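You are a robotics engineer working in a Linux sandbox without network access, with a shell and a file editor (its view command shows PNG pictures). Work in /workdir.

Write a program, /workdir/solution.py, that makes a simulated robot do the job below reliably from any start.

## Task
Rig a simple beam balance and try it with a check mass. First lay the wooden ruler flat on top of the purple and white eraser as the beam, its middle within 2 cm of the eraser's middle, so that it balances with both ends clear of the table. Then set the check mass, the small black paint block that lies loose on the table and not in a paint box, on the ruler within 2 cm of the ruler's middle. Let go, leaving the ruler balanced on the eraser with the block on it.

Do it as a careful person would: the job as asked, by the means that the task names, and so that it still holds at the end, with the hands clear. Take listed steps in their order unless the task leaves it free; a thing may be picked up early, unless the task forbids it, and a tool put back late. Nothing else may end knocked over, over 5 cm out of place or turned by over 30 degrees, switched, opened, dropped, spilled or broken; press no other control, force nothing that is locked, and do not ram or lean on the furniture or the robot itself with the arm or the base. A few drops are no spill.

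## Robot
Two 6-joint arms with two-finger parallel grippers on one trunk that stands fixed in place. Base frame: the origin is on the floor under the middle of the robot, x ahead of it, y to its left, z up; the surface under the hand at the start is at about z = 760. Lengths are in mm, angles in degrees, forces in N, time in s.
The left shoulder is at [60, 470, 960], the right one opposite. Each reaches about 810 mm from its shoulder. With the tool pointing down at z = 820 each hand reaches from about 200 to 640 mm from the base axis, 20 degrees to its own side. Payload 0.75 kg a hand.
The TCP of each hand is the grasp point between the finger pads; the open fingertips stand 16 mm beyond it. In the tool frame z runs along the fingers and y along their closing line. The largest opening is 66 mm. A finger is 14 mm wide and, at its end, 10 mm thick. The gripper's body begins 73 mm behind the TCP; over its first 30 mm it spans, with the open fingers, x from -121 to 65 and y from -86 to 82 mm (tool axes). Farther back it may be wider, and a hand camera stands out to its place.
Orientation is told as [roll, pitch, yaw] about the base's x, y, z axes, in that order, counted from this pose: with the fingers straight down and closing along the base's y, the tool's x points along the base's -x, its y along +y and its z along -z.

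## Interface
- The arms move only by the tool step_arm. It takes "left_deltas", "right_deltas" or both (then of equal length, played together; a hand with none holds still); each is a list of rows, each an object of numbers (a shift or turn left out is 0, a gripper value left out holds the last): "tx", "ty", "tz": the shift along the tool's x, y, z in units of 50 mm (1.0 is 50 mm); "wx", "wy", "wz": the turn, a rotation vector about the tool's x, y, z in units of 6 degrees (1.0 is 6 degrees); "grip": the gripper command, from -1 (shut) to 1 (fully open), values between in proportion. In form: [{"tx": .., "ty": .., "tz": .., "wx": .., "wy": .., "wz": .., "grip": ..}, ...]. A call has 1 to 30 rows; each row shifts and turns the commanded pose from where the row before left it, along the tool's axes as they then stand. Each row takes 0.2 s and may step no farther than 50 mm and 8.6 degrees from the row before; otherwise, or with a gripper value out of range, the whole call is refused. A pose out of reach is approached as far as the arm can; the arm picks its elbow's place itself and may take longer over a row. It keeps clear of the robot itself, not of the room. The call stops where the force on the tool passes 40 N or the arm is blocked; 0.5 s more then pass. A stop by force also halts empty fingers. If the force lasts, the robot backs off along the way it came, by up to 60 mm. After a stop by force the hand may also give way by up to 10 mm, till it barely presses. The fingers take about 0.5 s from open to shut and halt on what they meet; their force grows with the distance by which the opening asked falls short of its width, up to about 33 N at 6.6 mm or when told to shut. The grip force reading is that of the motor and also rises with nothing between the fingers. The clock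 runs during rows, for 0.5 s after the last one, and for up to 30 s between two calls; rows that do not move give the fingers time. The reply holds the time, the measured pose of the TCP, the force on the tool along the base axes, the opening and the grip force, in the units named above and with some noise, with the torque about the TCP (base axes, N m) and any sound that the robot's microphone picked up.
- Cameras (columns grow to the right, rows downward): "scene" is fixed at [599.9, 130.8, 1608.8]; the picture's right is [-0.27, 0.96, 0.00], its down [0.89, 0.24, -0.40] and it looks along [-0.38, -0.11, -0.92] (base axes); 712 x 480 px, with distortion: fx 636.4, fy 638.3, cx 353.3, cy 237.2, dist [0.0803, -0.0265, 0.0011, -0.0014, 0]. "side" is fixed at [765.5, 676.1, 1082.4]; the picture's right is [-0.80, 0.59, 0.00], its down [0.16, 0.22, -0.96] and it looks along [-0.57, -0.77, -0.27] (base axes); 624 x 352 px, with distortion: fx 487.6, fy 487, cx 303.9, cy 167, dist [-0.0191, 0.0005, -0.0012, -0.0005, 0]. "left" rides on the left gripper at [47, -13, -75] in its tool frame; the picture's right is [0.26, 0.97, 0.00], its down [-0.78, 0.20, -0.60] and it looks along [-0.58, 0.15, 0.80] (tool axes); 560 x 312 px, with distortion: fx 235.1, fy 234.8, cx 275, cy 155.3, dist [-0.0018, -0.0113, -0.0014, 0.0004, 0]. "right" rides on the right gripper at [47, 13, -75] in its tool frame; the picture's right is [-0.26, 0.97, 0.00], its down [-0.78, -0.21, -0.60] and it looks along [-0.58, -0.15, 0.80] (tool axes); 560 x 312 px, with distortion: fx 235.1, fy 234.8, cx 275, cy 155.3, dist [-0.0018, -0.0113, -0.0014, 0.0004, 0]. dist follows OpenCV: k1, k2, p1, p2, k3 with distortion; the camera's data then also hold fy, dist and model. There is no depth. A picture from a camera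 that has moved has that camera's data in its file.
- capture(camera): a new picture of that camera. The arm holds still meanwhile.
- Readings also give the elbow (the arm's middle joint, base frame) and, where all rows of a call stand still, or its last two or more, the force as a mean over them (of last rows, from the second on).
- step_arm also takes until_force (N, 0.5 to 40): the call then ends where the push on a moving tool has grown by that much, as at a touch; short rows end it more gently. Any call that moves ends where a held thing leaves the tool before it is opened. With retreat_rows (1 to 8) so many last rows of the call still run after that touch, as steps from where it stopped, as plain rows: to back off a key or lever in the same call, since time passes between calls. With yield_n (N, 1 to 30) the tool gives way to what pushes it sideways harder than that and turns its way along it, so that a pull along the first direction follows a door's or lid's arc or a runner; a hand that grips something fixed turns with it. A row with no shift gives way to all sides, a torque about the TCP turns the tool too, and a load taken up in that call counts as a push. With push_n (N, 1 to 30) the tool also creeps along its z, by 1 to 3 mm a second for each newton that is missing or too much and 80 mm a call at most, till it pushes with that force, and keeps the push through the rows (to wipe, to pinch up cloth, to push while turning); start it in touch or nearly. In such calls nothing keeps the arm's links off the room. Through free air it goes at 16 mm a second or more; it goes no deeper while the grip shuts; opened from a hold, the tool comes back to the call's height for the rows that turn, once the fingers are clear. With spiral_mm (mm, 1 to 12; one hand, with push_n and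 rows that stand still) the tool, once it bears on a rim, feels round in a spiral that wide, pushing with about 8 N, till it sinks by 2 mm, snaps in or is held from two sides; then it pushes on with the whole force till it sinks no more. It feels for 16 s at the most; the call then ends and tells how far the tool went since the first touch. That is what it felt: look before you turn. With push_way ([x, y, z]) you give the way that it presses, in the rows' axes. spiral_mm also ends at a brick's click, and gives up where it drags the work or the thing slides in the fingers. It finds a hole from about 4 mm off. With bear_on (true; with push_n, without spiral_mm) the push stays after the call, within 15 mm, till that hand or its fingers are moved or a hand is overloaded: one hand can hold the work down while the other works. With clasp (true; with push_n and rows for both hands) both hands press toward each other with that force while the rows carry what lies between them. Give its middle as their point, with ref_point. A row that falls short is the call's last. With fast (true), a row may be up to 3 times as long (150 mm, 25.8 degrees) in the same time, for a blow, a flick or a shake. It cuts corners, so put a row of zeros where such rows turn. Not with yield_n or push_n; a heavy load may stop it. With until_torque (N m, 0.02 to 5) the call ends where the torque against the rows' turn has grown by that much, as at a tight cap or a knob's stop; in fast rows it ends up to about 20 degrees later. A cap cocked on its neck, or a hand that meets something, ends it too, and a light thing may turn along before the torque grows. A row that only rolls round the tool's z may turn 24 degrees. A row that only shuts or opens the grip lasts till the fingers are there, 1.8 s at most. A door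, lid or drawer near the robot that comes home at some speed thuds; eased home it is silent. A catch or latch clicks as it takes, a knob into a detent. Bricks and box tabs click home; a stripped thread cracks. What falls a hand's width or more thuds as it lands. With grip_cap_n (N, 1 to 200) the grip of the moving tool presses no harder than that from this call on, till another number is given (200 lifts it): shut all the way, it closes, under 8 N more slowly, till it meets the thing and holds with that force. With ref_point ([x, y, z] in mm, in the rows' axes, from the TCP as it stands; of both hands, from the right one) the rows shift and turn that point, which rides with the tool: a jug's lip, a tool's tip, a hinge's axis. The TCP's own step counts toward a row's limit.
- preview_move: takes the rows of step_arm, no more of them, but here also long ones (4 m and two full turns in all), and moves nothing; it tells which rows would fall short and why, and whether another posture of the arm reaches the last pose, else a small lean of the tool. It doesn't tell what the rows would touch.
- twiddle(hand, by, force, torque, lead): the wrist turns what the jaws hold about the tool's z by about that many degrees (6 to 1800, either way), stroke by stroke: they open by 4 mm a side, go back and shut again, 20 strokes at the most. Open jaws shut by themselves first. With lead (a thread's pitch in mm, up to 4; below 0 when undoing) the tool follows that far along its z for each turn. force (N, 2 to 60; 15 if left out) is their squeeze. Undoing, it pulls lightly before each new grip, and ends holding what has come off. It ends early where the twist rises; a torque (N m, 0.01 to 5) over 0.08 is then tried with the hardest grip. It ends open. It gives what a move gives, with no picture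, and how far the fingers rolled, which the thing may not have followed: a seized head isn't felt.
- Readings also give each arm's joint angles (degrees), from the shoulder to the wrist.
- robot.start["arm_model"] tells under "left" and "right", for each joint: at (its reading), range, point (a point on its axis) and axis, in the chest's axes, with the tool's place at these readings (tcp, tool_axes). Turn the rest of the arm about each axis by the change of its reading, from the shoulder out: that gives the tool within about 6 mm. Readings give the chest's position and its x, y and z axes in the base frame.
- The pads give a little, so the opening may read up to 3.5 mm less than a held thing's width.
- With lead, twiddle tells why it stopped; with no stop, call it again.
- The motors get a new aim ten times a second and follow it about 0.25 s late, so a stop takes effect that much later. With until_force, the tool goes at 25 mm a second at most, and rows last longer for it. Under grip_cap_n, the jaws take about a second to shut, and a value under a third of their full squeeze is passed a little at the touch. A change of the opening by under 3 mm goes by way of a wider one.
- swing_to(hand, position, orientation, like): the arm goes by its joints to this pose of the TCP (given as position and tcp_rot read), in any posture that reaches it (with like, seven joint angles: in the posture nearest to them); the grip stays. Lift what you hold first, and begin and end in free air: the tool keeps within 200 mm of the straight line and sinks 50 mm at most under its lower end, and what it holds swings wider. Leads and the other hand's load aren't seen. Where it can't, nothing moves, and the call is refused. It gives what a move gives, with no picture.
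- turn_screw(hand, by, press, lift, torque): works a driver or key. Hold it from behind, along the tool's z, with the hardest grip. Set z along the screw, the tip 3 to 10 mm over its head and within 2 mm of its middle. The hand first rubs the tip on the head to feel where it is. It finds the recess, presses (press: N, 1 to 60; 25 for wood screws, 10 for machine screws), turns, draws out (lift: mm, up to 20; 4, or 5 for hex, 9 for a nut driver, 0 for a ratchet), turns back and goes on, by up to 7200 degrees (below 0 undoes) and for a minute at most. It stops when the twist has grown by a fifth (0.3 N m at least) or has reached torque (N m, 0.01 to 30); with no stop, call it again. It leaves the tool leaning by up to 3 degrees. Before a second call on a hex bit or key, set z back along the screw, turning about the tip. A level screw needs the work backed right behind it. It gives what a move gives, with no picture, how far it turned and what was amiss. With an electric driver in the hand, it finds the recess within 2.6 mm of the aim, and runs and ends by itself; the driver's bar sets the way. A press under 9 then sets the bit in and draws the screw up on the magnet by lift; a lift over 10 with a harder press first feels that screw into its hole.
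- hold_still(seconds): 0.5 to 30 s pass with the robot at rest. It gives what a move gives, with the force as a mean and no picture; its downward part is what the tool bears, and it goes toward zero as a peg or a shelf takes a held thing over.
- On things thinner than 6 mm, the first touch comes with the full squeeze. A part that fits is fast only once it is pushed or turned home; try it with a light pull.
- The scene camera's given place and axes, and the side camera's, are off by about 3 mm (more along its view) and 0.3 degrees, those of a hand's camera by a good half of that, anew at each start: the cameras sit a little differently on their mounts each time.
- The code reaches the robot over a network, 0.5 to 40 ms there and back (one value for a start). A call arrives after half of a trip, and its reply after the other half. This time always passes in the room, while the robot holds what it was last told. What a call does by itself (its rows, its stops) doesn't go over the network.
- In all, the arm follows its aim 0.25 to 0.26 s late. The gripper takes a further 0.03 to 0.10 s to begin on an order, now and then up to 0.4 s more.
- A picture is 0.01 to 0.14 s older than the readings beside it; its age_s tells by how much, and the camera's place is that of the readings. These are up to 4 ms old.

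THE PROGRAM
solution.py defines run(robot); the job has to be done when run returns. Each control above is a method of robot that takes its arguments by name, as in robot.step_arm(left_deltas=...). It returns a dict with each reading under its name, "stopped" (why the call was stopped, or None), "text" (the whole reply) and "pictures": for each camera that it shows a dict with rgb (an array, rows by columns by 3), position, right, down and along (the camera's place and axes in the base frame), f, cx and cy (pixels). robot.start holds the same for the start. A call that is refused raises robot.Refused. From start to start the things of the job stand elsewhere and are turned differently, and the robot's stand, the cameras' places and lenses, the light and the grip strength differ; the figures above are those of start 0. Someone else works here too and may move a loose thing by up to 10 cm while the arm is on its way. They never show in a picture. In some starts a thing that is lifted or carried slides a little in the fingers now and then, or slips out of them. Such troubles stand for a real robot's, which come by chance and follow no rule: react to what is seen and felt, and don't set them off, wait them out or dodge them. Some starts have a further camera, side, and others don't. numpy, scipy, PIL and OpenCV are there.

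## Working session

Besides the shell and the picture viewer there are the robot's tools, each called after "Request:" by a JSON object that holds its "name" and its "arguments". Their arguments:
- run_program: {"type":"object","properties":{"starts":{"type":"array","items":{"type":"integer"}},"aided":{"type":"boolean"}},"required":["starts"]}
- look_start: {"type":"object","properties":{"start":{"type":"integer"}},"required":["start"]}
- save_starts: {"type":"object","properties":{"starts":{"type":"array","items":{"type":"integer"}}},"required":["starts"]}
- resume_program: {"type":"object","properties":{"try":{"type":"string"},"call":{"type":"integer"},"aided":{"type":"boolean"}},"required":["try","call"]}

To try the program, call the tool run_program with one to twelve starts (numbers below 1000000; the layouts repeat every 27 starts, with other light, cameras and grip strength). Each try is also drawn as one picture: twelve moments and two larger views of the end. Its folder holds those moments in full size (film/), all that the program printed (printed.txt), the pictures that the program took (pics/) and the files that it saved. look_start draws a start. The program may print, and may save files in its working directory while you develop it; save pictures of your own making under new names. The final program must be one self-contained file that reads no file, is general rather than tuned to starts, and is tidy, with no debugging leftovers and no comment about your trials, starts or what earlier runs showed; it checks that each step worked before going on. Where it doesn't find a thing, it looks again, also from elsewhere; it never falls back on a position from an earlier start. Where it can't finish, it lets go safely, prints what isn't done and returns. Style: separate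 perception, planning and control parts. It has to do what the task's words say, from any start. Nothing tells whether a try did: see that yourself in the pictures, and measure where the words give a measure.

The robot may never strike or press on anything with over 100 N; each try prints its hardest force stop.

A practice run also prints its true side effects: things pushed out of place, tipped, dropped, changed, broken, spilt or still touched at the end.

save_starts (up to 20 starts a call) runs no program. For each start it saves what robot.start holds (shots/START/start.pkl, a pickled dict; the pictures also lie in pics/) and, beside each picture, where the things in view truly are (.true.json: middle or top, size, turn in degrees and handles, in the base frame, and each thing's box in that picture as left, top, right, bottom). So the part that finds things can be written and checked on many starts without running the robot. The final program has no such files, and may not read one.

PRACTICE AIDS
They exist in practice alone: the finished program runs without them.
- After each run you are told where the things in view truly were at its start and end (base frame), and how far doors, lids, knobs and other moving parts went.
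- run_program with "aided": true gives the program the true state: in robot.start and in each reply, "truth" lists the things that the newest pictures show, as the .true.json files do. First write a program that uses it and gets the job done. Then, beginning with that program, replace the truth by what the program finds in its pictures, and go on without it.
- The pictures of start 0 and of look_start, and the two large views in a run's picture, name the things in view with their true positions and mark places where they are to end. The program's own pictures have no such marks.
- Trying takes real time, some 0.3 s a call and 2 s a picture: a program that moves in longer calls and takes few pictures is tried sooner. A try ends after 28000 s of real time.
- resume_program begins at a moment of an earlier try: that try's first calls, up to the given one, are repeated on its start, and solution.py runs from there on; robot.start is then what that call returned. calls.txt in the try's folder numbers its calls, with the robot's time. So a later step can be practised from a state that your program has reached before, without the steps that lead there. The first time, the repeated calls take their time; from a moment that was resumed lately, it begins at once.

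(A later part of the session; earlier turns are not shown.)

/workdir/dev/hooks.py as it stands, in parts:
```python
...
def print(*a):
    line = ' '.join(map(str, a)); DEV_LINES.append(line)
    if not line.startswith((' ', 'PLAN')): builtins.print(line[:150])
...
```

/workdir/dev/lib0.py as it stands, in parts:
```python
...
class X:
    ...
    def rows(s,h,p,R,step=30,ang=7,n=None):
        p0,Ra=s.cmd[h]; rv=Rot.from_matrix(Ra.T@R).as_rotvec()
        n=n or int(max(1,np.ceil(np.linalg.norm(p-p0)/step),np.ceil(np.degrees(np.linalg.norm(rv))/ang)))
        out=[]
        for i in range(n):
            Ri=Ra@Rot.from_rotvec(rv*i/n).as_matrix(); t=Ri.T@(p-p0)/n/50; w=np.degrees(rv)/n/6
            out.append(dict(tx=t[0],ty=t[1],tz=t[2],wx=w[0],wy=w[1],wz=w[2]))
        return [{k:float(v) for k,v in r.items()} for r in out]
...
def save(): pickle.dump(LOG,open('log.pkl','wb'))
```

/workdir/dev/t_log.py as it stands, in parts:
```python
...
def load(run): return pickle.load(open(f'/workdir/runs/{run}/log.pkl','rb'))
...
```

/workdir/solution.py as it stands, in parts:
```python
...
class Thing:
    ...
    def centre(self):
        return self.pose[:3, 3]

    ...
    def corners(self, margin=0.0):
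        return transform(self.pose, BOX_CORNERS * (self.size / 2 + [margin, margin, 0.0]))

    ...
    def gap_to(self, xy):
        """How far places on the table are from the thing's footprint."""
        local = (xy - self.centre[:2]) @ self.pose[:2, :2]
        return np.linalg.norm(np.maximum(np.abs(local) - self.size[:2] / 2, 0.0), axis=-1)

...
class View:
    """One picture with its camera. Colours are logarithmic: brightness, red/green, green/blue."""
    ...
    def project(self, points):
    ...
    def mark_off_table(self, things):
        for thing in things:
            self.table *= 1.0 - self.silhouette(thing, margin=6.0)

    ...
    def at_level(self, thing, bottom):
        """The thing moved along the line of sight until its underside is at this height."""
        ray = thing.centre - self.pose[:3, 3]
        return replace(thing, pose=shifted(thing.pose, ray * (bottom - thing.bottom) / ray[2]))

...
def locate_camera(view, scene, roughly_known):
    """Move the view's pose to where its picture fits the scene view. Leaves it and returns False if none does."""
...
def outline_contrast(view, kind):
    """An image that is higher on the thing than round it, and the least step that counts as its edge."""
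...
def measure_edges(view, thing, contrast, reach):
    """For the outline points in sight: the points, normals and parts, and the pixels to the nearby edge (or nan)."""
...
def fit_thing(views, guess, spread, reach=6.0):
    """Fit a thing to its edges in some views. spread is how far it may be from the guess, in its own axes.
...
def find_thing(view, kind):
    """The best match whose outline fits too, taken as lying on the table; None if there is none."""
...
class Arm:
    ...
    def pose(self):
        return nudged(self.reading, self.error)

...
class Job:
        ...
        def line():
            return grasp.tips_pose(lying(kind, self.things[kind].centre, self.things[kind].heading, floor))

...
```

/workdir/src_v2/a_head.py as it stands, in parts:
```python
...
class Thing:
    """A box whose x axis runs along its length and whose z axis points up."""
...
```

```bash
cd /workdir && cat src/c_planning.py; ls src
```

```text
# ======================================================================================== planning

TIPS_TO_WRIST = 216.0
EASY_REACH, WRIST_REACH = 535.0, 586.0  # a nearly stretched arm moves in jerks and misreads forces
PLATFORM_FRONT_X = 175.0
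RELAY_COST = 6.0
FAILURE_COST = 4.0
VIEW_DISTANCE, VIEW_HEIGHT, VIEW_LEAN = 65.0, 125.0, 17.0


@dataclass
class Grasp:
    """The hand's heading is `turn` from the thing's; it stands `offset` short of its middle and leans forward."""
    hand: str
    turn: float
    offset: float
    lean: float

    def width(self, thing):
        return thing.size[1] if self.turn % 180 == 0 else thing.size[0]

    def resembles(self, hand, grasps):
        return (hand == self.hand) & (grasps[:, 0] == self.turn) & (np.abs(grasps[:, 1] - self.offset) < 15.0)

    def tips_pose(self, thing):
        """Where the fingertips' midpoint is when they are level with the thing's underside."""
        position = [*(-self.offset * direction(self.turn)), -thing.size[2] / 2]
        return thing.pose @ make_pose(position, turn("yz", [-self.lean, self.turn]) @ TOOL_DOWN)


@dataclass
class Transfer:
    grasp: Grasp
    target: Thing
    support: str


def grasp_choices(kind):
    """Rows of turn, offset and lean, and how much each is disliked."""
    if kind == "ruler":
        axes = (0, 180), np.arange(-60, 61, 10), np.arange(-12, 13, 4)
    else:
        axes = (0, 90, 180, 270), (0,), np.arange(-15, 26, 5)
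    rows = np.stack(np.meshgrid(*axes), axis=-1).reshape(-1, 3).astype(float)
    lean_cost = (rows[:, 2] / (6.0 if kind == "ruler" else 14.0)) ** 2
    return rows, (rows[:, 1] / 20) ** 2 + lean_cost + 0.3 * (rows[:, 0] % 180 != 0)


def points_about(xy, heading, local):
    """Points given along and across a heading, for any number of places; they get the last axis but one."""
    along, across = direction(heading)[..., None, :], direction(heading + 90.0)[..., None, :]
    return xy[..., None, :] + local[..., :1] * along + local[..., 1:] * across


def footprint(kind):
    length, width, _ = SIZES[kind]
    return np.array([[x, y] for x in np.linspace(-length / 2, length / 2, int(length / 12) + 1)
                     for y in (-width / 2, width / 2)])


def closeness(clutter, name, points, near, far):
    """1 where the points come within `near` of something, falling to 0 at `far`."""
    return ramp(clutter.gap(name, points).min(axis=-1), far, near) ** 2


class Planner:
    """Chooses hand, grasp and heading for moving one thing, by way of the table if no hand reaches both ends.

    A place is a row of x, y and the thing's heading.
    """

    def __init__(self, clutter, kind):
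        self.clutter, self.kind = clutter, kind
        self.others = [name for name in SIZES if name != kind]

    def hand_cost(self, hand, places, grasps, ignoring=()):
        """For every place and grasp: the cost of reaching it and of the room that the gripper needs."""
        turns, offsets, leans = grasps.T
        heading = wrap(places[:, 2:] + turns)
        tips = places[:, None, :2] - offsets[:, None] * direction(heading)
        wrist = tips - (TIPS_TO_WRIST * np.sin(np.radians(leans)))[:, None] * direction(heading) - SHOULDERS[hand][:2]
        reach = np.hypot(np.linalg.norm(wrist, axis=-1), 60.0)
        roll = heading - np.degrees(np.arctan2(wrist[..., 1], wrist[..., 0]))
        cost = 14 * ramp(reach, EASY_REACH, WRIST_REACH) ** 2 + 4 * ramp(np.abs(heading), 70, 130) ** 2
        half_width = np.where(turns % 180 == 0, SIZES[self.kind][1], SIZES[self.kind][0]) / 2
        fingers = np.array([[x, y] for x in (-7, 7) for y in (-1, 1)]) * np.stack(
            [np.ones_like(turns), half_width + 18], axis=-1)[:, None]
        fingers = points_about(tips, heading, fingers)
        for name in ["low"] + [other for other in self.others if other not in ignoring]:
            cost += 12 * closeness(self.clutter, name, fingers, 0, 18)
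        body = points_about(tips, heading, np.array([[120, 0], [60, -85], [60, 85], [-65, 0]]))
        cost += closeness(self.clutter, "tall", body, 0, 30)
        cost += 10 * ramp(body[..., 0].min(axis=-1), PLATFORM_FRONT_X + 10, PLATFORM_FRONT_X - 60) * (np.abs(leans) > 5)
        return np.where((reach > WRIST_REACH) | (np.abs(roll) > 162) | (np.abs(heading) > 130), np.inf, cost)

    def lying_cost(self, places, ignoring=()):
        """How little room the thing would have at each place."""
        points = points_about(places[:, :2], places[:, 2], footprint(self.kind))
        cost = 1.5 * closeness(self.clutter, "doubtful", points, 0, 15)
        cost += 15 * closeness(self.clutter, "low", points, 0, 25) + 30 * closeness(self.clutter, "tall", points, 5, 35)
        for name in self.others:
            if name not in ignoring:
                cost += 30 * closeness(self.clutter, name, points, 0, 30)
                cost += 2 * closeness(self.clutter, name, points, 0, 80)
        return cost + 50 * ramp(points[..., 0].min(axis=-1), PLATFORM_FRONT_X + 35, PLATFORM_FRONT_X + 10)

    def carrying_cost(self, start, places, grasps):
        """For every place and grasp: the turn on the way there and what the thing would sweep over."""
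        cost = np.zeros((len(places), len(grasps)))
        share = np.linspace(0.1, 0.9, 9)
        for grasp_turn in np.unique(grasps[:, 0]):
            swing = wrap(places[:, 2] + grasp_turn) - wrap(start[2] + grasp_turn)
            xy = start[:2] + share[:, None] * (places[:, None, :2] - start[:2])
            points = points_about(xy, start[2] + share * swing[:, None], footprint(self.kind)[[0, 1, -2, -1]])
            points = points.reshape(len(places), -1, 2)
            swept = 20 * closeness(self.clutter, "tall", points, 5, 30)
            swept += 50 * ramp(points[..., 0].min(axis=-1), PLATFORM_FRONT_X + 25, PLATFORM_FRONT_X + 5)
            cost[:, grasps[:, 0] == grasp_turn] = (swept + (swing / 120) ** 2)[:, None]
        return cost

    def goal_places(self, support):
        """Centred on the support; lying along it gives the widest base to rest on."""
        headings = support.heading + np.arange(0.0, 360.0, 5.0)
        places = np.column_stack([np.tile(support.centre[:2], (len(headings), 1)), headings])
        cost = 2 * np.sin(np.radians(headings - support.heading)) ** 2
        return places, cost + self.lying_cost(places, ignoring=(support.kind, "eraser"))

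    def table_places(self):
        """Places on the table between the arms, no nearer to its edge than things already lie."""
        nearest = np.clip(min(thing.centre[0] for thing in self.clutter.things.values()), 310, 350)
        axes = np.arange(nearest, 460, 15), np.arange(-150, 151, 15), np.arange(0, 360, 15)
        places = np.stack(np.meshgrid(*axes), axis=-1).reshape(-1, 3).astype(float)
        cost = RELAY_COST + self.lying_cost(places)
        if self.kind == "ruler":
            cost += 2 * np.cos(np.radians(places[:, 2])) ** 2
        roomy = cost < cost.min() + 20
        return places[roomy], cost[roomy]

    def viewpoints(self, thing):
        """For each hand, the better first: a pose from which its camera sees all of the thing, from the side."""
        turns = np.arange(0.0, 360.0, 15.0)
        stances = np.array([[angle, VIEW_DISTANCE, VIEW_LEAN] for angle in turns])
        place = np.array([[*thing.centre[:2], thing.heading]])
        dislike = 8 * np.cos(np.radians(turns)) ** 2
        costs = {hand: dislike + self.hand_cost(hand, place, stances, SIZES)[0] for hand in HANDS}
        level = lying(thing.kind, thing.centre, thing.heading, TABLE_Z + VIEW_HEIGHT)
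        return [(hand, Grasp(hand, *stances[costs[hand].argmin()]).tips_pose(level))
                for hand in sorted(HANDS, key=lambda hand: costs[hand].min()) if costs[hand].min() < 40]

    def plan(self, thing, support, held=None, failed=()):
        """The next move of a thing toward its support, or just to a free place if that is None.

        held is the grasp if the thing is in a hand already; grasps like those that have failed are disliked.
        """
        grasps, dislike = grasp_choices(self.kind)
        start = np.array([*thing.centre[:2], thing.heading])
        spots, spot_cost = self.table_places()
        options = []
        if support is None:
            spot_cost = spot_cost + 30 * closeness(self.clutter, self.kind, points_about(
                spots[:, :2], spots[:, 2], footprint(self.kind)), 0, 50)
        else:
            goals, goal_cost = self.goal_places(support)
            on_goal = (support.kind, "eraser")
            finish = {hand: (self.hand_cost(hand, goals, grasps, on_goal) + goal_cost[:, None]).min(axis=0) + dislike
                      for hand in HANDS}
            spot_cost = spot_cost + np.min([(self.hand_cost(hand, spots, grasps) + finish[hand]).min(axis=1)
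                                            for hand in HANDS], axis=0)
            options.append((goals, goal_cost, on_goal, support.top, support.kind))
        options.append((spots, spot_cost, (), TABLE_Z, "table"))

        if held is not None:
            grasps, dislike = np.array([[held.turn, held.offset, held.lean]]), np.zeros(1)
        best_cost, best = np.inf, None
        for hand in HANDS if held is None else (held.hand,):
            taking = dislike + (self.hand_cost(hand, start[None], grasps)[0] if held is None else 0.0)
            for grasp in failed:
                taking = taking + FAILURE_COST * grasp.resembles(hand, grasps)
            for places, place_cost, ignoring, level, name in options:
                cost = (taking + place_cost[:, None] + self.hand_cost(hand, places, grasps, ignoring)
                        + self.carrying_cost(start, places, grasps))
                if cost.min() < best_cost:
                    place, grasp = np.unravel_index(cost.argmin(), cost.shape)
                    best_cost = cost.min()
                    best = Transfer(Grasp(hand, *grasps[grasp]),
                                    lying(self.kind, places[place], places[place, 2], level), name)
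        self.cost = best_cost  # DEV
        return best

a_head.py
b_perception.py
c_planning.py
d_control.py
e_job.py
```

```bash
cd /workdir && cat > dev/t_blk.py <<'E'
import sys, json, numpy as np, cv2
sys.path.insert(0,'/workdir')
import importlib.util
spec=importlib.util.spec_from_file_location('sol', sys.argv[1]); S=importlib.util.module_from_spec(spec); sys.modules['sol']=S; spec.loader.exec_module(S)
from PIL import Image
def pic(run,n):
    d=json.load(open(f'/workdir/runs/{run}/pics/{n}.json')); d['rgb']=np.array(Image.open(f'/workdir/runs/{run}/pics/{n}.png').convert('RGB')); return S.View(d)
run=sys.argv[2]; sc=pic(run,sys.argv[3])
things={k:S.find_thing(sc,k) for k in S.SIZES}
things={k:t for k,t in things.items() if t is not None}
sc.mark_off_table(things.values())
b=things['block']; print('scene block',b.centre.round(1),round(b.heading,1))
tiles=[]
for n in sys.argv[4:]:
    v=pic(run,n); v.mark_off_table(things.values())
    ok=S.locate_camera(v,sc,False)
    t,share=S.fit_thing([v],b,S.SAME_LEVEL,6.0)
    print(n,'located',ok,'fit',t.centre.round(1),round(t.heading,1),'share',round(share,2))
    con=S.outline_contrast(v,'block')
    pts,nor,parts,off=S.measure_edges(v,t,con,2.5)
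    print('   offsets',off.round(1))
    K=6
    im=cv2.resize(v.rgb.astype(np.uint8),None,fx=K,fy=K,interpolation=cv2.INTER_CUBIC)
    im=(255*(im/255.)**0.6).astype(np.uint8)
    for th,col in ((b,(0,255,255)),(t,(0,255,0))):
        c=v.project(th.corners())
        for a_,b_ in S.BOX_EDGES: cv2.line(im,tuple(((c[a_]+.5)*K).astype(int)),tuple(((c[b_]+.5)*K).astype(int)),col,1)
    px=v.project(pts)
    for p,nn,o in zip(px,nor,off):
        if np.isfinite(o): cv2.circle(im,tuple(((p+o*nn+.5)*K).astype(int)),3,(255,255,0),-1)
        else: cv2.circle(im,tuple(((p+.5)*K).astype(int)),3,(255,0,0),-1)
    c=((v.project(t.centre[None])[0])*K).astype(int)
    im=cv2.copyMakeBorder(im,400,400,400,400,0)
    tiles.append(im[c[1]+400-280:c[1]+400+280,c[0]+400-330:c[0]+400+330])
    if share>0.6: b=t
Image.fromarray(np.hstack(tiles)).save('/tmp/blk.png')
E
python3 dev/t_blk.py solution.py 012_start8022 195_scene 204_right 209_right
```

```text
scene block [497.3 -69.3 765. ] 110.0
204_right located True fit [497.2 -69.  765. ] 110.8 share 1.0
   offsets [-1.8 -1.8 -1.6 -0.3 -0.2 -0.2 -0.3 -0.3 -0.5 -0.1 -0.3 -1.7 -1.8 -1.5
 -1.2 -1.4 -1.5 -1.5  0.2 -0.  -0.1  0.   0.2  0.1 -0.3 -0.   0.2 -0.9
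 -1.  -0. ]
209_right located True fit [497.8 -69.2 765. ] 111.1 share 0.52
   offsets [-2.3 -2.4 -2.4 -2.4 -0.9 -0.5 -0.3 -0.1 -2.3 -2.5 -2.2 -2.6 -3.  -2.8
 -2.7 -2.9 -2.1 -2.3 -2.3 -2.1 -2.3 -2.1 -2.3 -1.9 -0.1 -0.2 -0.4 -0.5
 -0.4 -0.3 -0.2 -0.1 -0.1 -0.8 -0.7 -0.1 -0.4  0.   nan  nan  nan  nan
 -0.1 -0.  -0.3 -0.3 -0.4 -0.4]
```

View /tmp/blk.png

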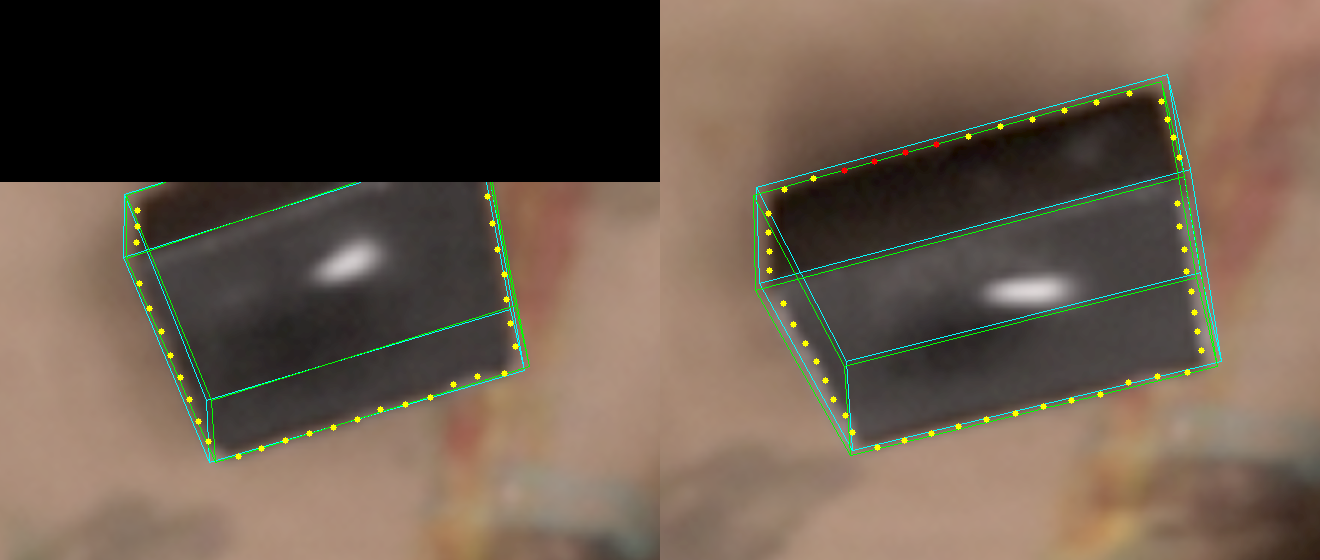

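```bash
cd /workdir && for s in 6016 9025; do ls runs/012_start$s/pics | grep png | sed 's/.png//' | tr '\n' ' '; echo; echo; done
```

```text
000_left 000_right 000_scene 000_side 006_scene 010_left 011_scene 017_left 018_scene 031_left 032_scene 055_scene 059_left 060_scene 065_left 066_scene 078_left 079_scene 088_left 089_scene 093_left 094_scene 116_scene 120_left 121_left 122_left 128_right 129_right 136_right 155_right 180_scene 183_left 184_left 185_left 189_left 195_left 224_left 239_scene 242_left 243_left 244_left 248_left 253_left 270_scene 273_left 274_left 275_left 278_left 284_right 289_left 295_right 301_left 302_left 303_left 308_right 315_right 335_right 344_right 345_scene 349_right 350_scene 371_scene 374_left 375_left 376_left 379_left 384_left 405_left 411_left 412_scene 416_left 417_scene 437_scene 440_left 441_left 442_left 

000_left 000_right 000_scene 000_side 006_scene 010_left 011_scene 016_left 017_scene 029_left 030_scene 041_left 042_scene 047_left 048_scene 073_scene 077_left 078_left 079_left 086_right 092_right 107_scene 111_left 112_left 113_left 119_right 125_right 142_right 149_right 150_scene 154_right 155_scene 176_scene 179_left 180_left 181_left 185_left 190_left 211_left 219_left 220_scene 223_left 224_scene 245_scene 248_left 249_left 250_left 
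```

View /workdir/runs/012_start6016/film.png

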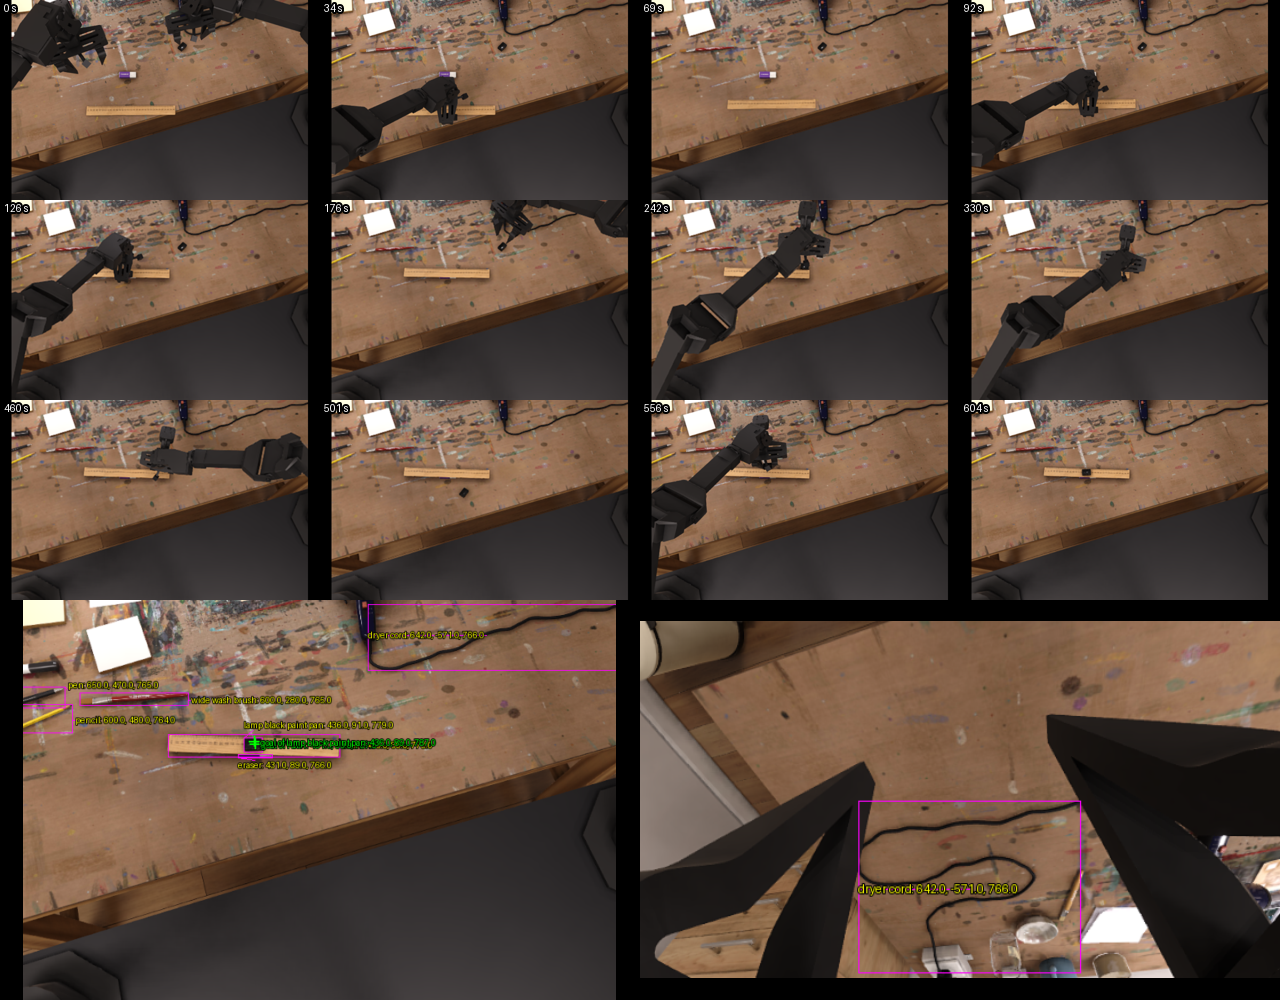

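View /workdir/runs/012_start9025/film.png

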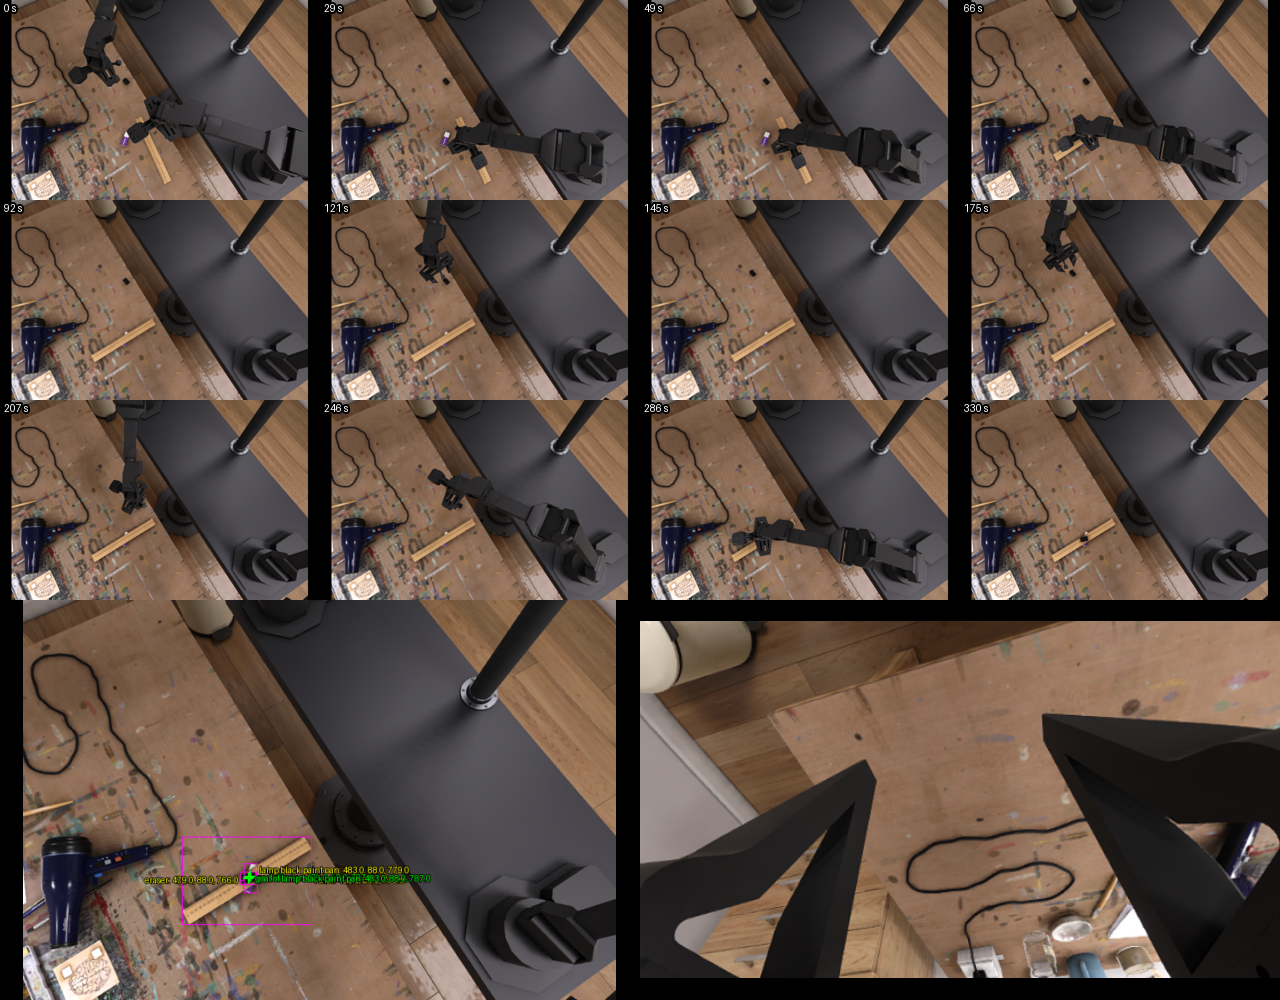

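```bash
cd /workdir && python3 - <<'E'
from PIL import Image, ImageDraw
names=[(9025,'073_scene'),(9025,'086_right'),(9025,'092_right'),(9025,'107_scene'),(6016,'155_right'),(6016,'180_scene'),(6016,'189_left'),(6016,'195_left'),(6016,'224_left'),(6016,'239_scene'),(6016,'248_left'),(6016,'253_left')]
W,H=560,330
im=Image.new('RGB',(W*3,H*4))
for i,(s,n) in enumerate(names):
    p=Image.open(f'runs/012_start{s}/pics/{n}.png').convert('RGB')
    if 'scene' in n: p=p.crop((76,0,636,330))
    ImageDraw.Draw(p).text((4,4),f'{s} {n}',fill=(255,255,0))
    im.paste(p,(i%3*W,i//3*H))
im.save('/tmp/m2.png')
E
python3 dev/t_blk.py solution.py 012_start9025 073_scene 086_right 092_right; python3 dev/t_blk.py solution.py 012_start9025 107_scene 119_right 125_right;  python3 dev/t_blk.py solution.py 012_start6016 239_scene 248_left 253_left; python3 dev/t_blk.py solution.py 012_start6016 180_scene 189_left 195_left 224_left
```

```text
scene block [ 344.3 -155.   765. ] 100.7
086_right located True fit [ 343.6 -155.8  765. ] 99.8 share 0.76
   offsets [-0.2 -0.3 -0.8 -0.7 -0.4 -1.4 -0.9 -1.4 -1.1 -1.7 -2.3 -1.3 -1.7 -1.5
 -0.3 -0.4 -0.4 -0.4 -0.6 -0.6 -0.5 -0.3 -1.3 -2.6  nan  nan -1.6  nan
  nan -2.3  nan -2.6 -2.8 -3.1 -0.4 -0.8 -0.5 -0.2 -0.2 -0.5 -0.4 -0.1
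  0.1 -0.1  0.1 -0. ]
092_right located True fit [ 343.6 -155.8  765. ] 99.8 share 0.0
   offsets [nan nan nan nan nan nan nan nan nan nan nan nan nan nan nan nan nan nan
 nan nan nan nan nan nan nan nan nan nan nan nan nan nan nan nan nan nan
 nan nan nan nan nan nan nan nan nan nan]
scene block [ 381.6 -229.2  765. ] 97.0
119_right located True fit [ 381.4 -229.7  765. ] 95.8 share 0.78
   offsets [ 0.2 -0.1 -0.6 -1.  -1.3 -0.7 -0.5 -1.4 -1.5 -1.3 -1.2 -1.  -1.  -1.
 -1.1 -1.3 -0.2 -0.6 -0.5 -0.1 -0.9 -0.3 -0.6 -0.5 -1.9 -1.7  nan  nan
  nan  nan  nan  nan  nan  nan  nan  nan -0.2 -1.2 -0.8  0.5 -0.2 -0.3
 -0.1  0.1 -0.2  0.3  0.4  0.4]
125_right located True fit [ 381.  -230.1  765. ] 96.6 share 0.65
   offsets [-0.1 -0.3 -0.4  nan -1.  -0.8 -0.5 -3.1 -2.7 -2.5 -2.5 -1.9 -2.2 -2.2
 -2.2 -2.2 -0.   0.1 -0.4 -0.2 -0.8 -0.4 -0.1 -0.3 -1.6 -1.8  nan  nan
 -1.9  nan  nan -1.5  nan  nan  nan  nan -0.4 -1.  -0.8 -0.2 -0.3 -0.4
 -0.2  0.2  0.2  0.1  0.2  0.3]
scene block [420.2 -48.9 765. ] 66.4
248_left located True fit [419.6 -49.4 765. ] 61.5 share 0.84
   offsets [-0.9 -0.8 -1.4 -1.9 -1.9 -1.3 -2.2 -2.2  nan  nan  0.1 -0.1 -0.8 -0.8
 -0.3  0.6  0.  -0.6 -0.2 -0.7 -0.3 -0.3 -0.2  0.1  0.   0.4  0.   0.1
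  0.1  0.2  nan]
253_left located True fit [422. -50. 765.] 62.3 share 0.35
   offsets [ nan  nan  nan  3.2 -0.7 -0.6 -0.2 -0.  -2.  -0.6 -1.7 -1.3 -3.2  nan
  nan  nan -1.2 -1.8 -1.1 -1.1  nan  nan  nan  nan -2.8 -2.8 -2.1 -2.1
 -2.4 -2.9 -2.4 -2.5 -2.2 -2.2 -1.8 -1.4 -1.9  nan -1.5  nan  nan  1.3
  nan  nan  nan -4.7 -4.1 -3.6]
scene block [420.2 -48.9 765. ] 67.1
189_left located True fit [419.6 -49.5 765. ] 62.2 share 0.76
   offsets [ nan -1.  -0.9 -0.9 -1.8 -1.8 -1.  -1.8  nan  nan  nan  0.   0.1  0.2
  0.3 -1.  -0.7 -0.4 -0.2 -0.3 -0.6 -0.5 -0.7 -0.1 -0.2  0.1 -0.1  0.2
  0.5  0.2  0.7  nan  nan  nan]
195_left located True fit [420.5 -49.3 765. ] 62.0 share 0.58
   offsets [ nan  0.6  nan -1.1  nan -1.2 -1.3 -1.6 -1.5 -1.8 -1.2 -1.4  nan  nan
  nan -4.4 -1.  -0.9 -0.8 -0.2  nan  nan  0.5 -0.1 -0.9 -0.5 -0.4 -0.5
 -0.6 -0.9 -0.9 -0.5 -0.6 -0.4 -0.3 -0.1 -4.6  nan -2.8 -2.5  nan -1.1
  nan  0.6  1.4  nan  nan  nan]
224_left located True fit [418.3 -52.7 765. ] 62.8 share 0.33
   offsets [ nan  nan  nan  nan  nan  nan -0.5  nan  nan  nan  nan  nan  nan  nan
  nan  nan -0.4  1.4  1.2 -2.  -0.7  0.1  nan -5.5  nan -0.5 -0.1  0.3
  nan  0.5  0.1 -0.1 -0.1 -0.1 -0.5  0.6  nan  nan  nan  nan  nan  nan
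  nan  nan  nan  nan  nan  nan]
```

View /tmp/m2.png

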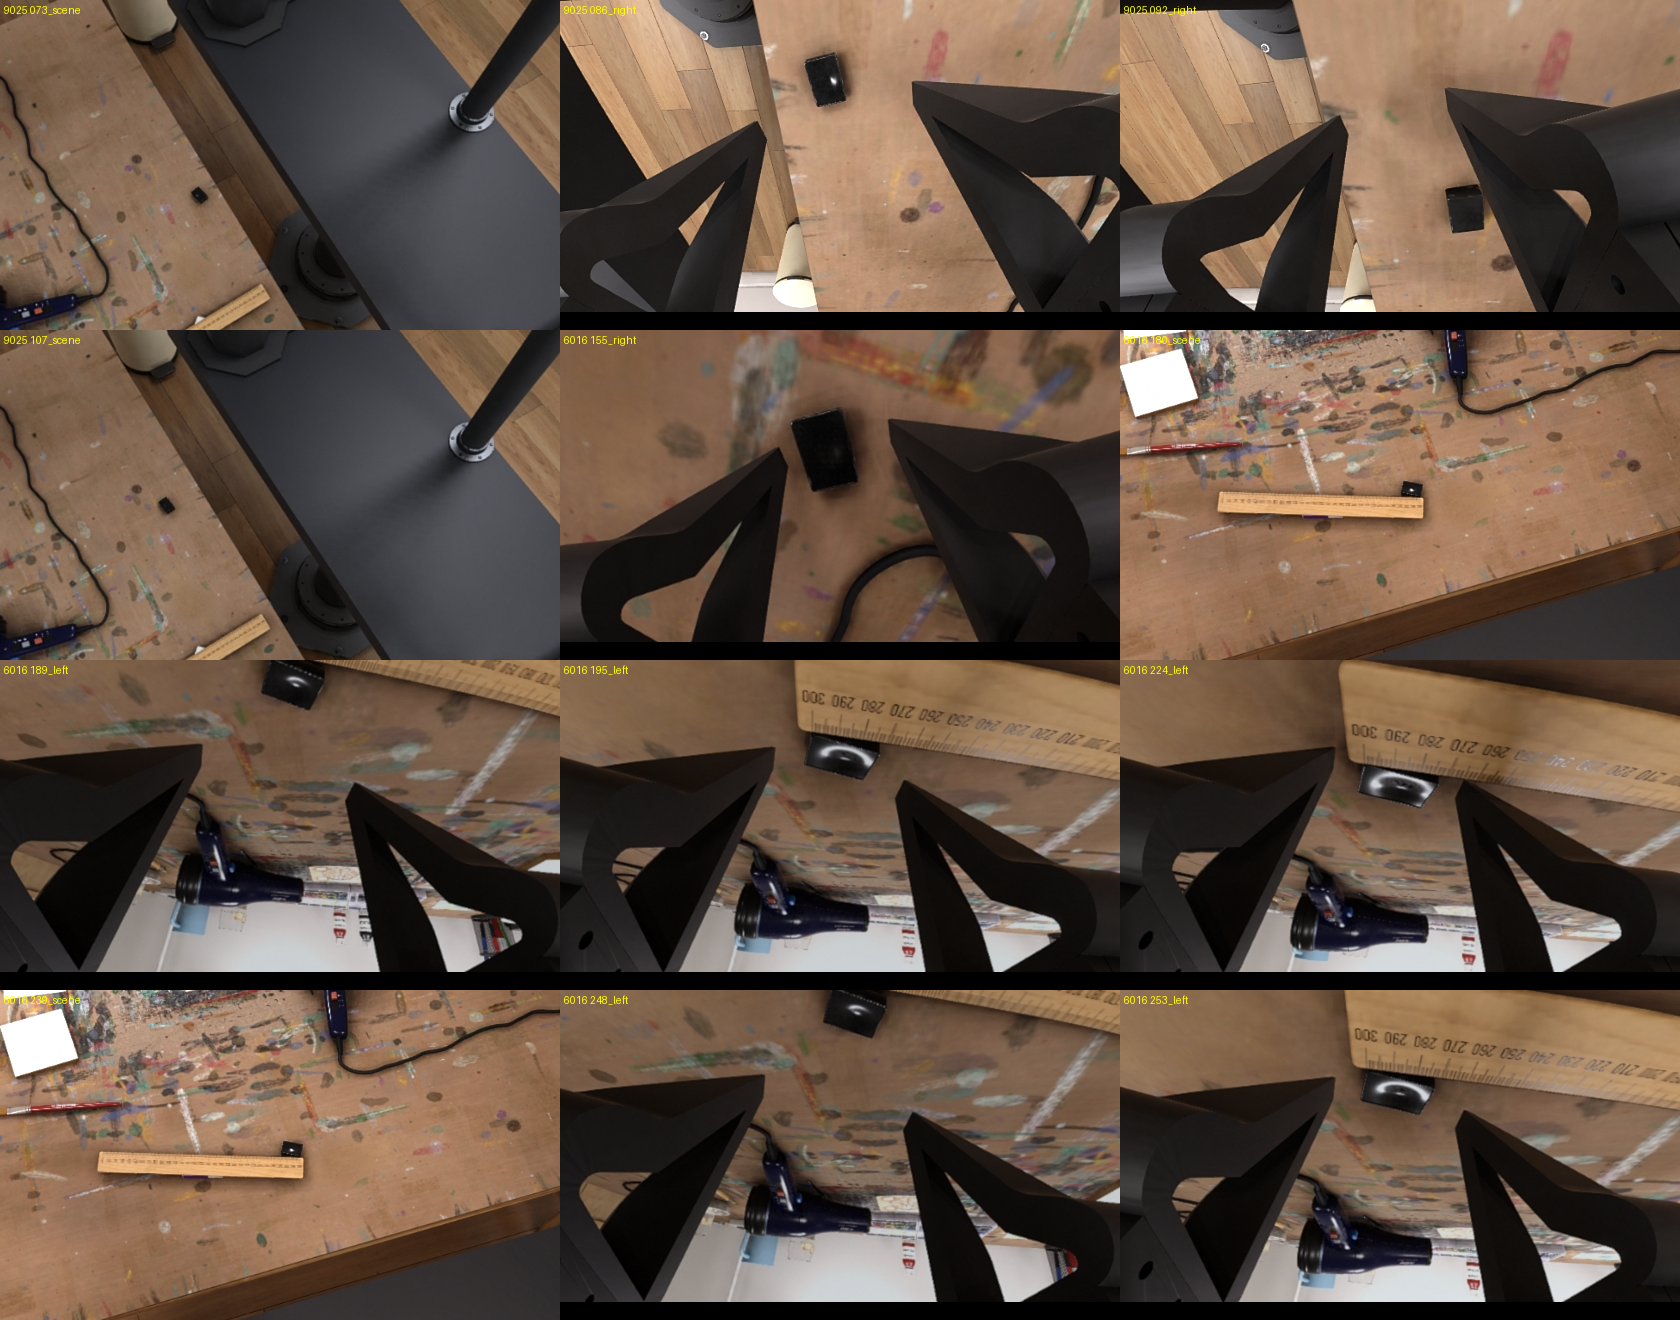

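View /tmp/blk.png

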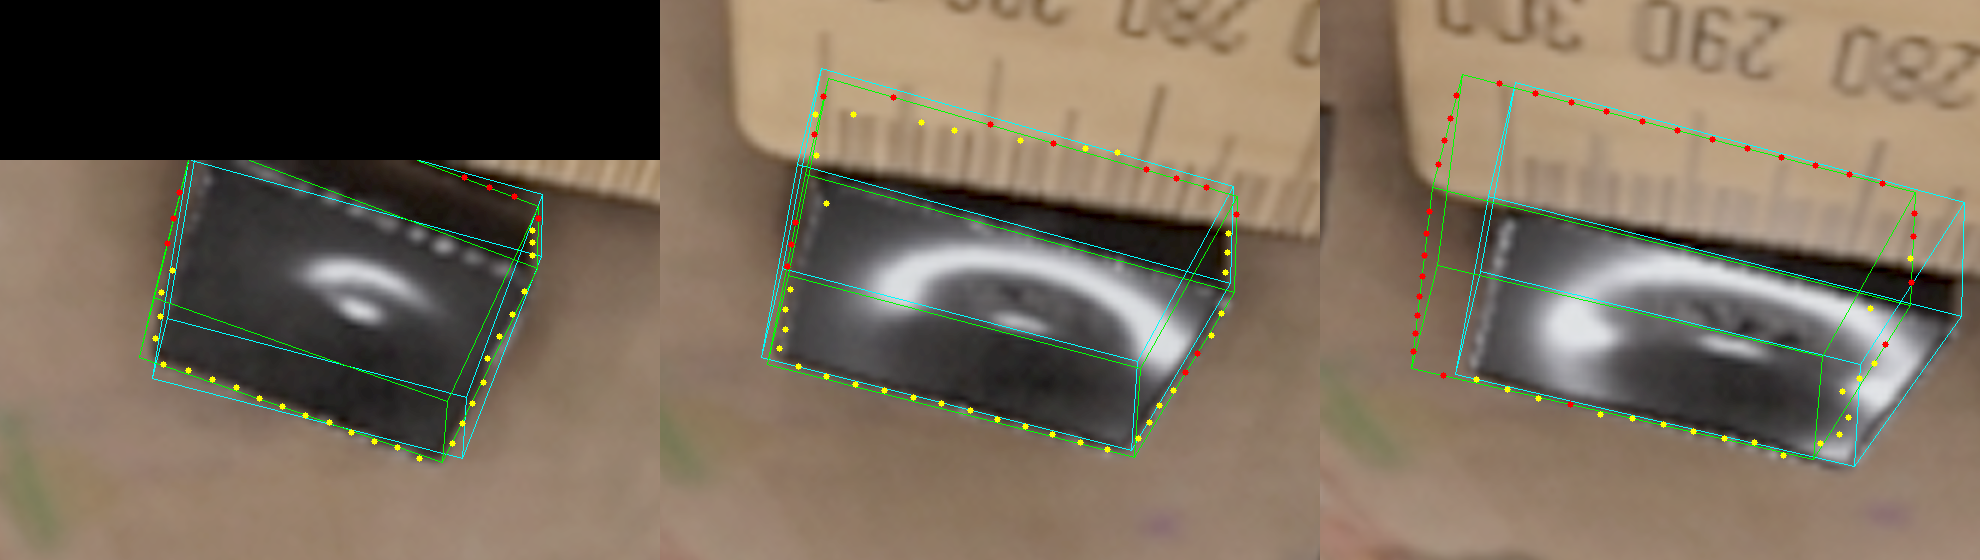

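```bash
cd /workdir && nproc && cp -r src src_v3 && cp solution.py solution_v3.py && ls runs | wc -l && cat > dev/t_blkset.py <<'E'
"""Collect close views of the block lying on the table from recorded runs."""
import sys, json, glob, os, pickle, numpy as np, cv2
cv2.setNumThreads(1)
sys.path.insert(0,'/workdir')
import solution_v3 as S
from PIL import Image
from multiprocessing import Pool
def raw(f):
    d=json.load(open(f[:-4]+'.json')); d['rgb']=np.array(Image.open(f).convert('RGB')); return d
def one(run):
    fs=sorted(glob.glob(f'{run}/pics/*.png'))
    fs=[f for f in fs if os.path.exists(f[:-4]+'.json') and 'side' not in f]
    num=lambda f:int(os.path.basename(f).split('_')[0])
    fs.sort(key=num)
    out=[]
    # groups: a scene picture that is not straight after a hand picture, then the hand pictures up to the next scene picture
    for i,f in enumerate(fs):
        if 'scene' not in f or num(f)==0 or (i and num(fs[i-1])==num(f)-1): continue
        grp=[]
        for g in fs[i+1:]:
            if 'scene' in g: break
            grp.append(g)
        if len(grp)<4: continue
        sc=S.View(raw(f))
        b=S.find_thing(sc,'block'); r=S.find_thing(sc,'ruler')
        if b is None or r is None or r.gap_to(b.centre[:2])==0: continue
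        r=sc.at_level(r,S.BEAM_Z)
        sc.mark_off_table([b,r])
        for g in grp:
            d=raw(g); v=S.View(d)
            if np.linalg.norm(v.pose[:3,3]-b.centre)>185 or np.linalg.norm(v.pose[:2,3]-b.centre[:2])>110: continue
            v.mark_off_table([b,r])
            if not S.locate_camera(v,sc,False): continue
            out.append(dict(f=g,pose=v.pose,block=b.pose,ruler=r.pose))
    return out
if __name__=='__main__':
    runs=sorted(r for r in glob.glob('/workdir/runs/*') if int(os.path.basename(r)[:3])>=5)
    with Pool(os.cpu_count()) as p: res=p.map(one,runs,1)
    res=sum(res,[]); print(len(runs),len(res)); pickle.dump(res,open('/tmp/blkset.pkl','wb'))
E
time OMP_NUM_THREADS=1 python3 dev/t_blkset.py
```

```text
2
46
44 242
real	5m26.880s
user	10m2.535s
sys	0m16.186s
```

```bash
cd /workdir && cat > dev/t_blk2.py <<'E'
import sys, json, pickle, numpy as np, cv2
sys.path.insert(0,'/workdir')
import solution_v3 as S
from PIL import Image
res=pickle.load(open('/tmp/blkset.pkl','rb'))
def view(r):
    f=r['f']; d=json.load(open(f[:-4]+'.json')); d['rgb']=np.array(Image.open(f).convert('RGB')); v=S.View(d); v.pose=r['pose']; return v
tiles=[];rows=[]
for i,r in enumerate(res):
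    v=view(r); b=S.Thing('block',r['block'])
    c=v.project(b.centre[None])[0]
    if not (0<c[0]<560 and -20<c[1]<312): continue
    t,share=S.fit_thing([v],b,S.SAME_LEVEL,6.0)
    rows.append((share,i,v,b,t))
rows.sort(key=lambda x:x[0])
print(len(rows),np.round([x[0] for x in rows],2))
for share,i,v,b,t in rows[:48]:
    K=2; im=cv2.resize(v.rgb.astype(np.uint8),None,fx=K,fy=K,interpolation=cv2.INTER_CUBIC)
    for th,col in ((t,(0,255,0)),):
        c=v.project(th.corners())
        for p in c: cv2.circle(im,tuple(((p+.5)*K).astype(int)),2,col,-1)
    c=((v.project(b.centre[None])[0])*K).astype(int)
    im=cv2.copyMakeBorder(im,400,400,400,400,0)
    tile=im[c[1]+400-110:c[1]+400+110,c[0]+400-110:c[0]+400+110].copy()
    cv2.putText(tile,f'{i} {share:.2f}',(2,14),0,0.5,(255,255,0)); tiles.append(tile)
Image.fromarray(np.vstack([np.hstack(tiles[k:k+8]) for k in range(0,48,8)])).save('/tmp/blk2.png')
E
python3 dev/t_blk2.py
```

```text
237 [0.   0.   0.   0.   0.   0.   0.   0.   0.36 0.37 0.39 0.39 0.48 0.48
 0.49 0.5  0.5  0.5  0.52 0.52 0.53 0.54 0.54 0.54 0.57 0.57 0.57 0.57
 0.59 0.59 0.59 0.6  0.6  0.6  0.6  0.6  0.61 0.62 0.62 0.62 0.63 0.63
 0.63 0.63 0.63 0.63 0.65 0.65 0.65 0.65 0.66 0.67 0.67 0.67 0.67 0.67
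 0.67 0.67 0.69 0.7  0.7  0.7  0.7  0.71 0.71 0.71 0.71 0.72 0.72 0.72
 0.73 0.73 0.73 0.73 0.73 0.73 0.74 0.74 0.74 0.74 0.74 0.74 0.74 0.75
 0.75 0.75 0.75 0.76 0.76 0.76 0.76 0.76 0.76 0.76 0.76 0.76 0.76 0.76
 0.76 0.76 0.76 0.76 0.77 0.77 0.77 0.77 0.77 0.77 0.77 0.77 0.77 0.77
 0.77 0.77 0.78 0.78 0.78 0.78 0.78 0.79 0.79 0.79 0.79 0.79 0.79 0.79
 0.8  0.8  0.8  0.8  0.8  0.8  0.8  0.8  0.8  0.8  0.8  0.8  0.81 0.81
 0.81 0.81 0.81 0.81 0.81 0.81 0.83 0.83 0.83 0.83 0.83 0.83 0.83 0.83
 0.83 0.83 0.83 0.83 0.83 0.84 0.85 0.85 0.85 0.85 0.85 0.85 0.85 0.87
 0.87 0.87 0.87 0.87 0.87 0.88 0.89 0.89 0.89 0.89 0.89 0.89 0.89 0.9
 0.9  0.9  0.9  0.9  0.9  0.91 0.91 0.91 0.91 0.92 0.92 0.92 0.92 0.92
 0.93 0.94 0.94 0.94 0.94 0.94 0.94 0.96 0.96 0.96 0.96 0.96 0.96 0.96
 0.96 0.96 0.96 0.97 0.97 0.97 0.98 0.98 0.98 0.98 0.98 0.98 0.98 0.98
 0.98 0.98 1.   1.   1.   1.   1.   1.   1.   1.   1.   1.   1.  ]
```

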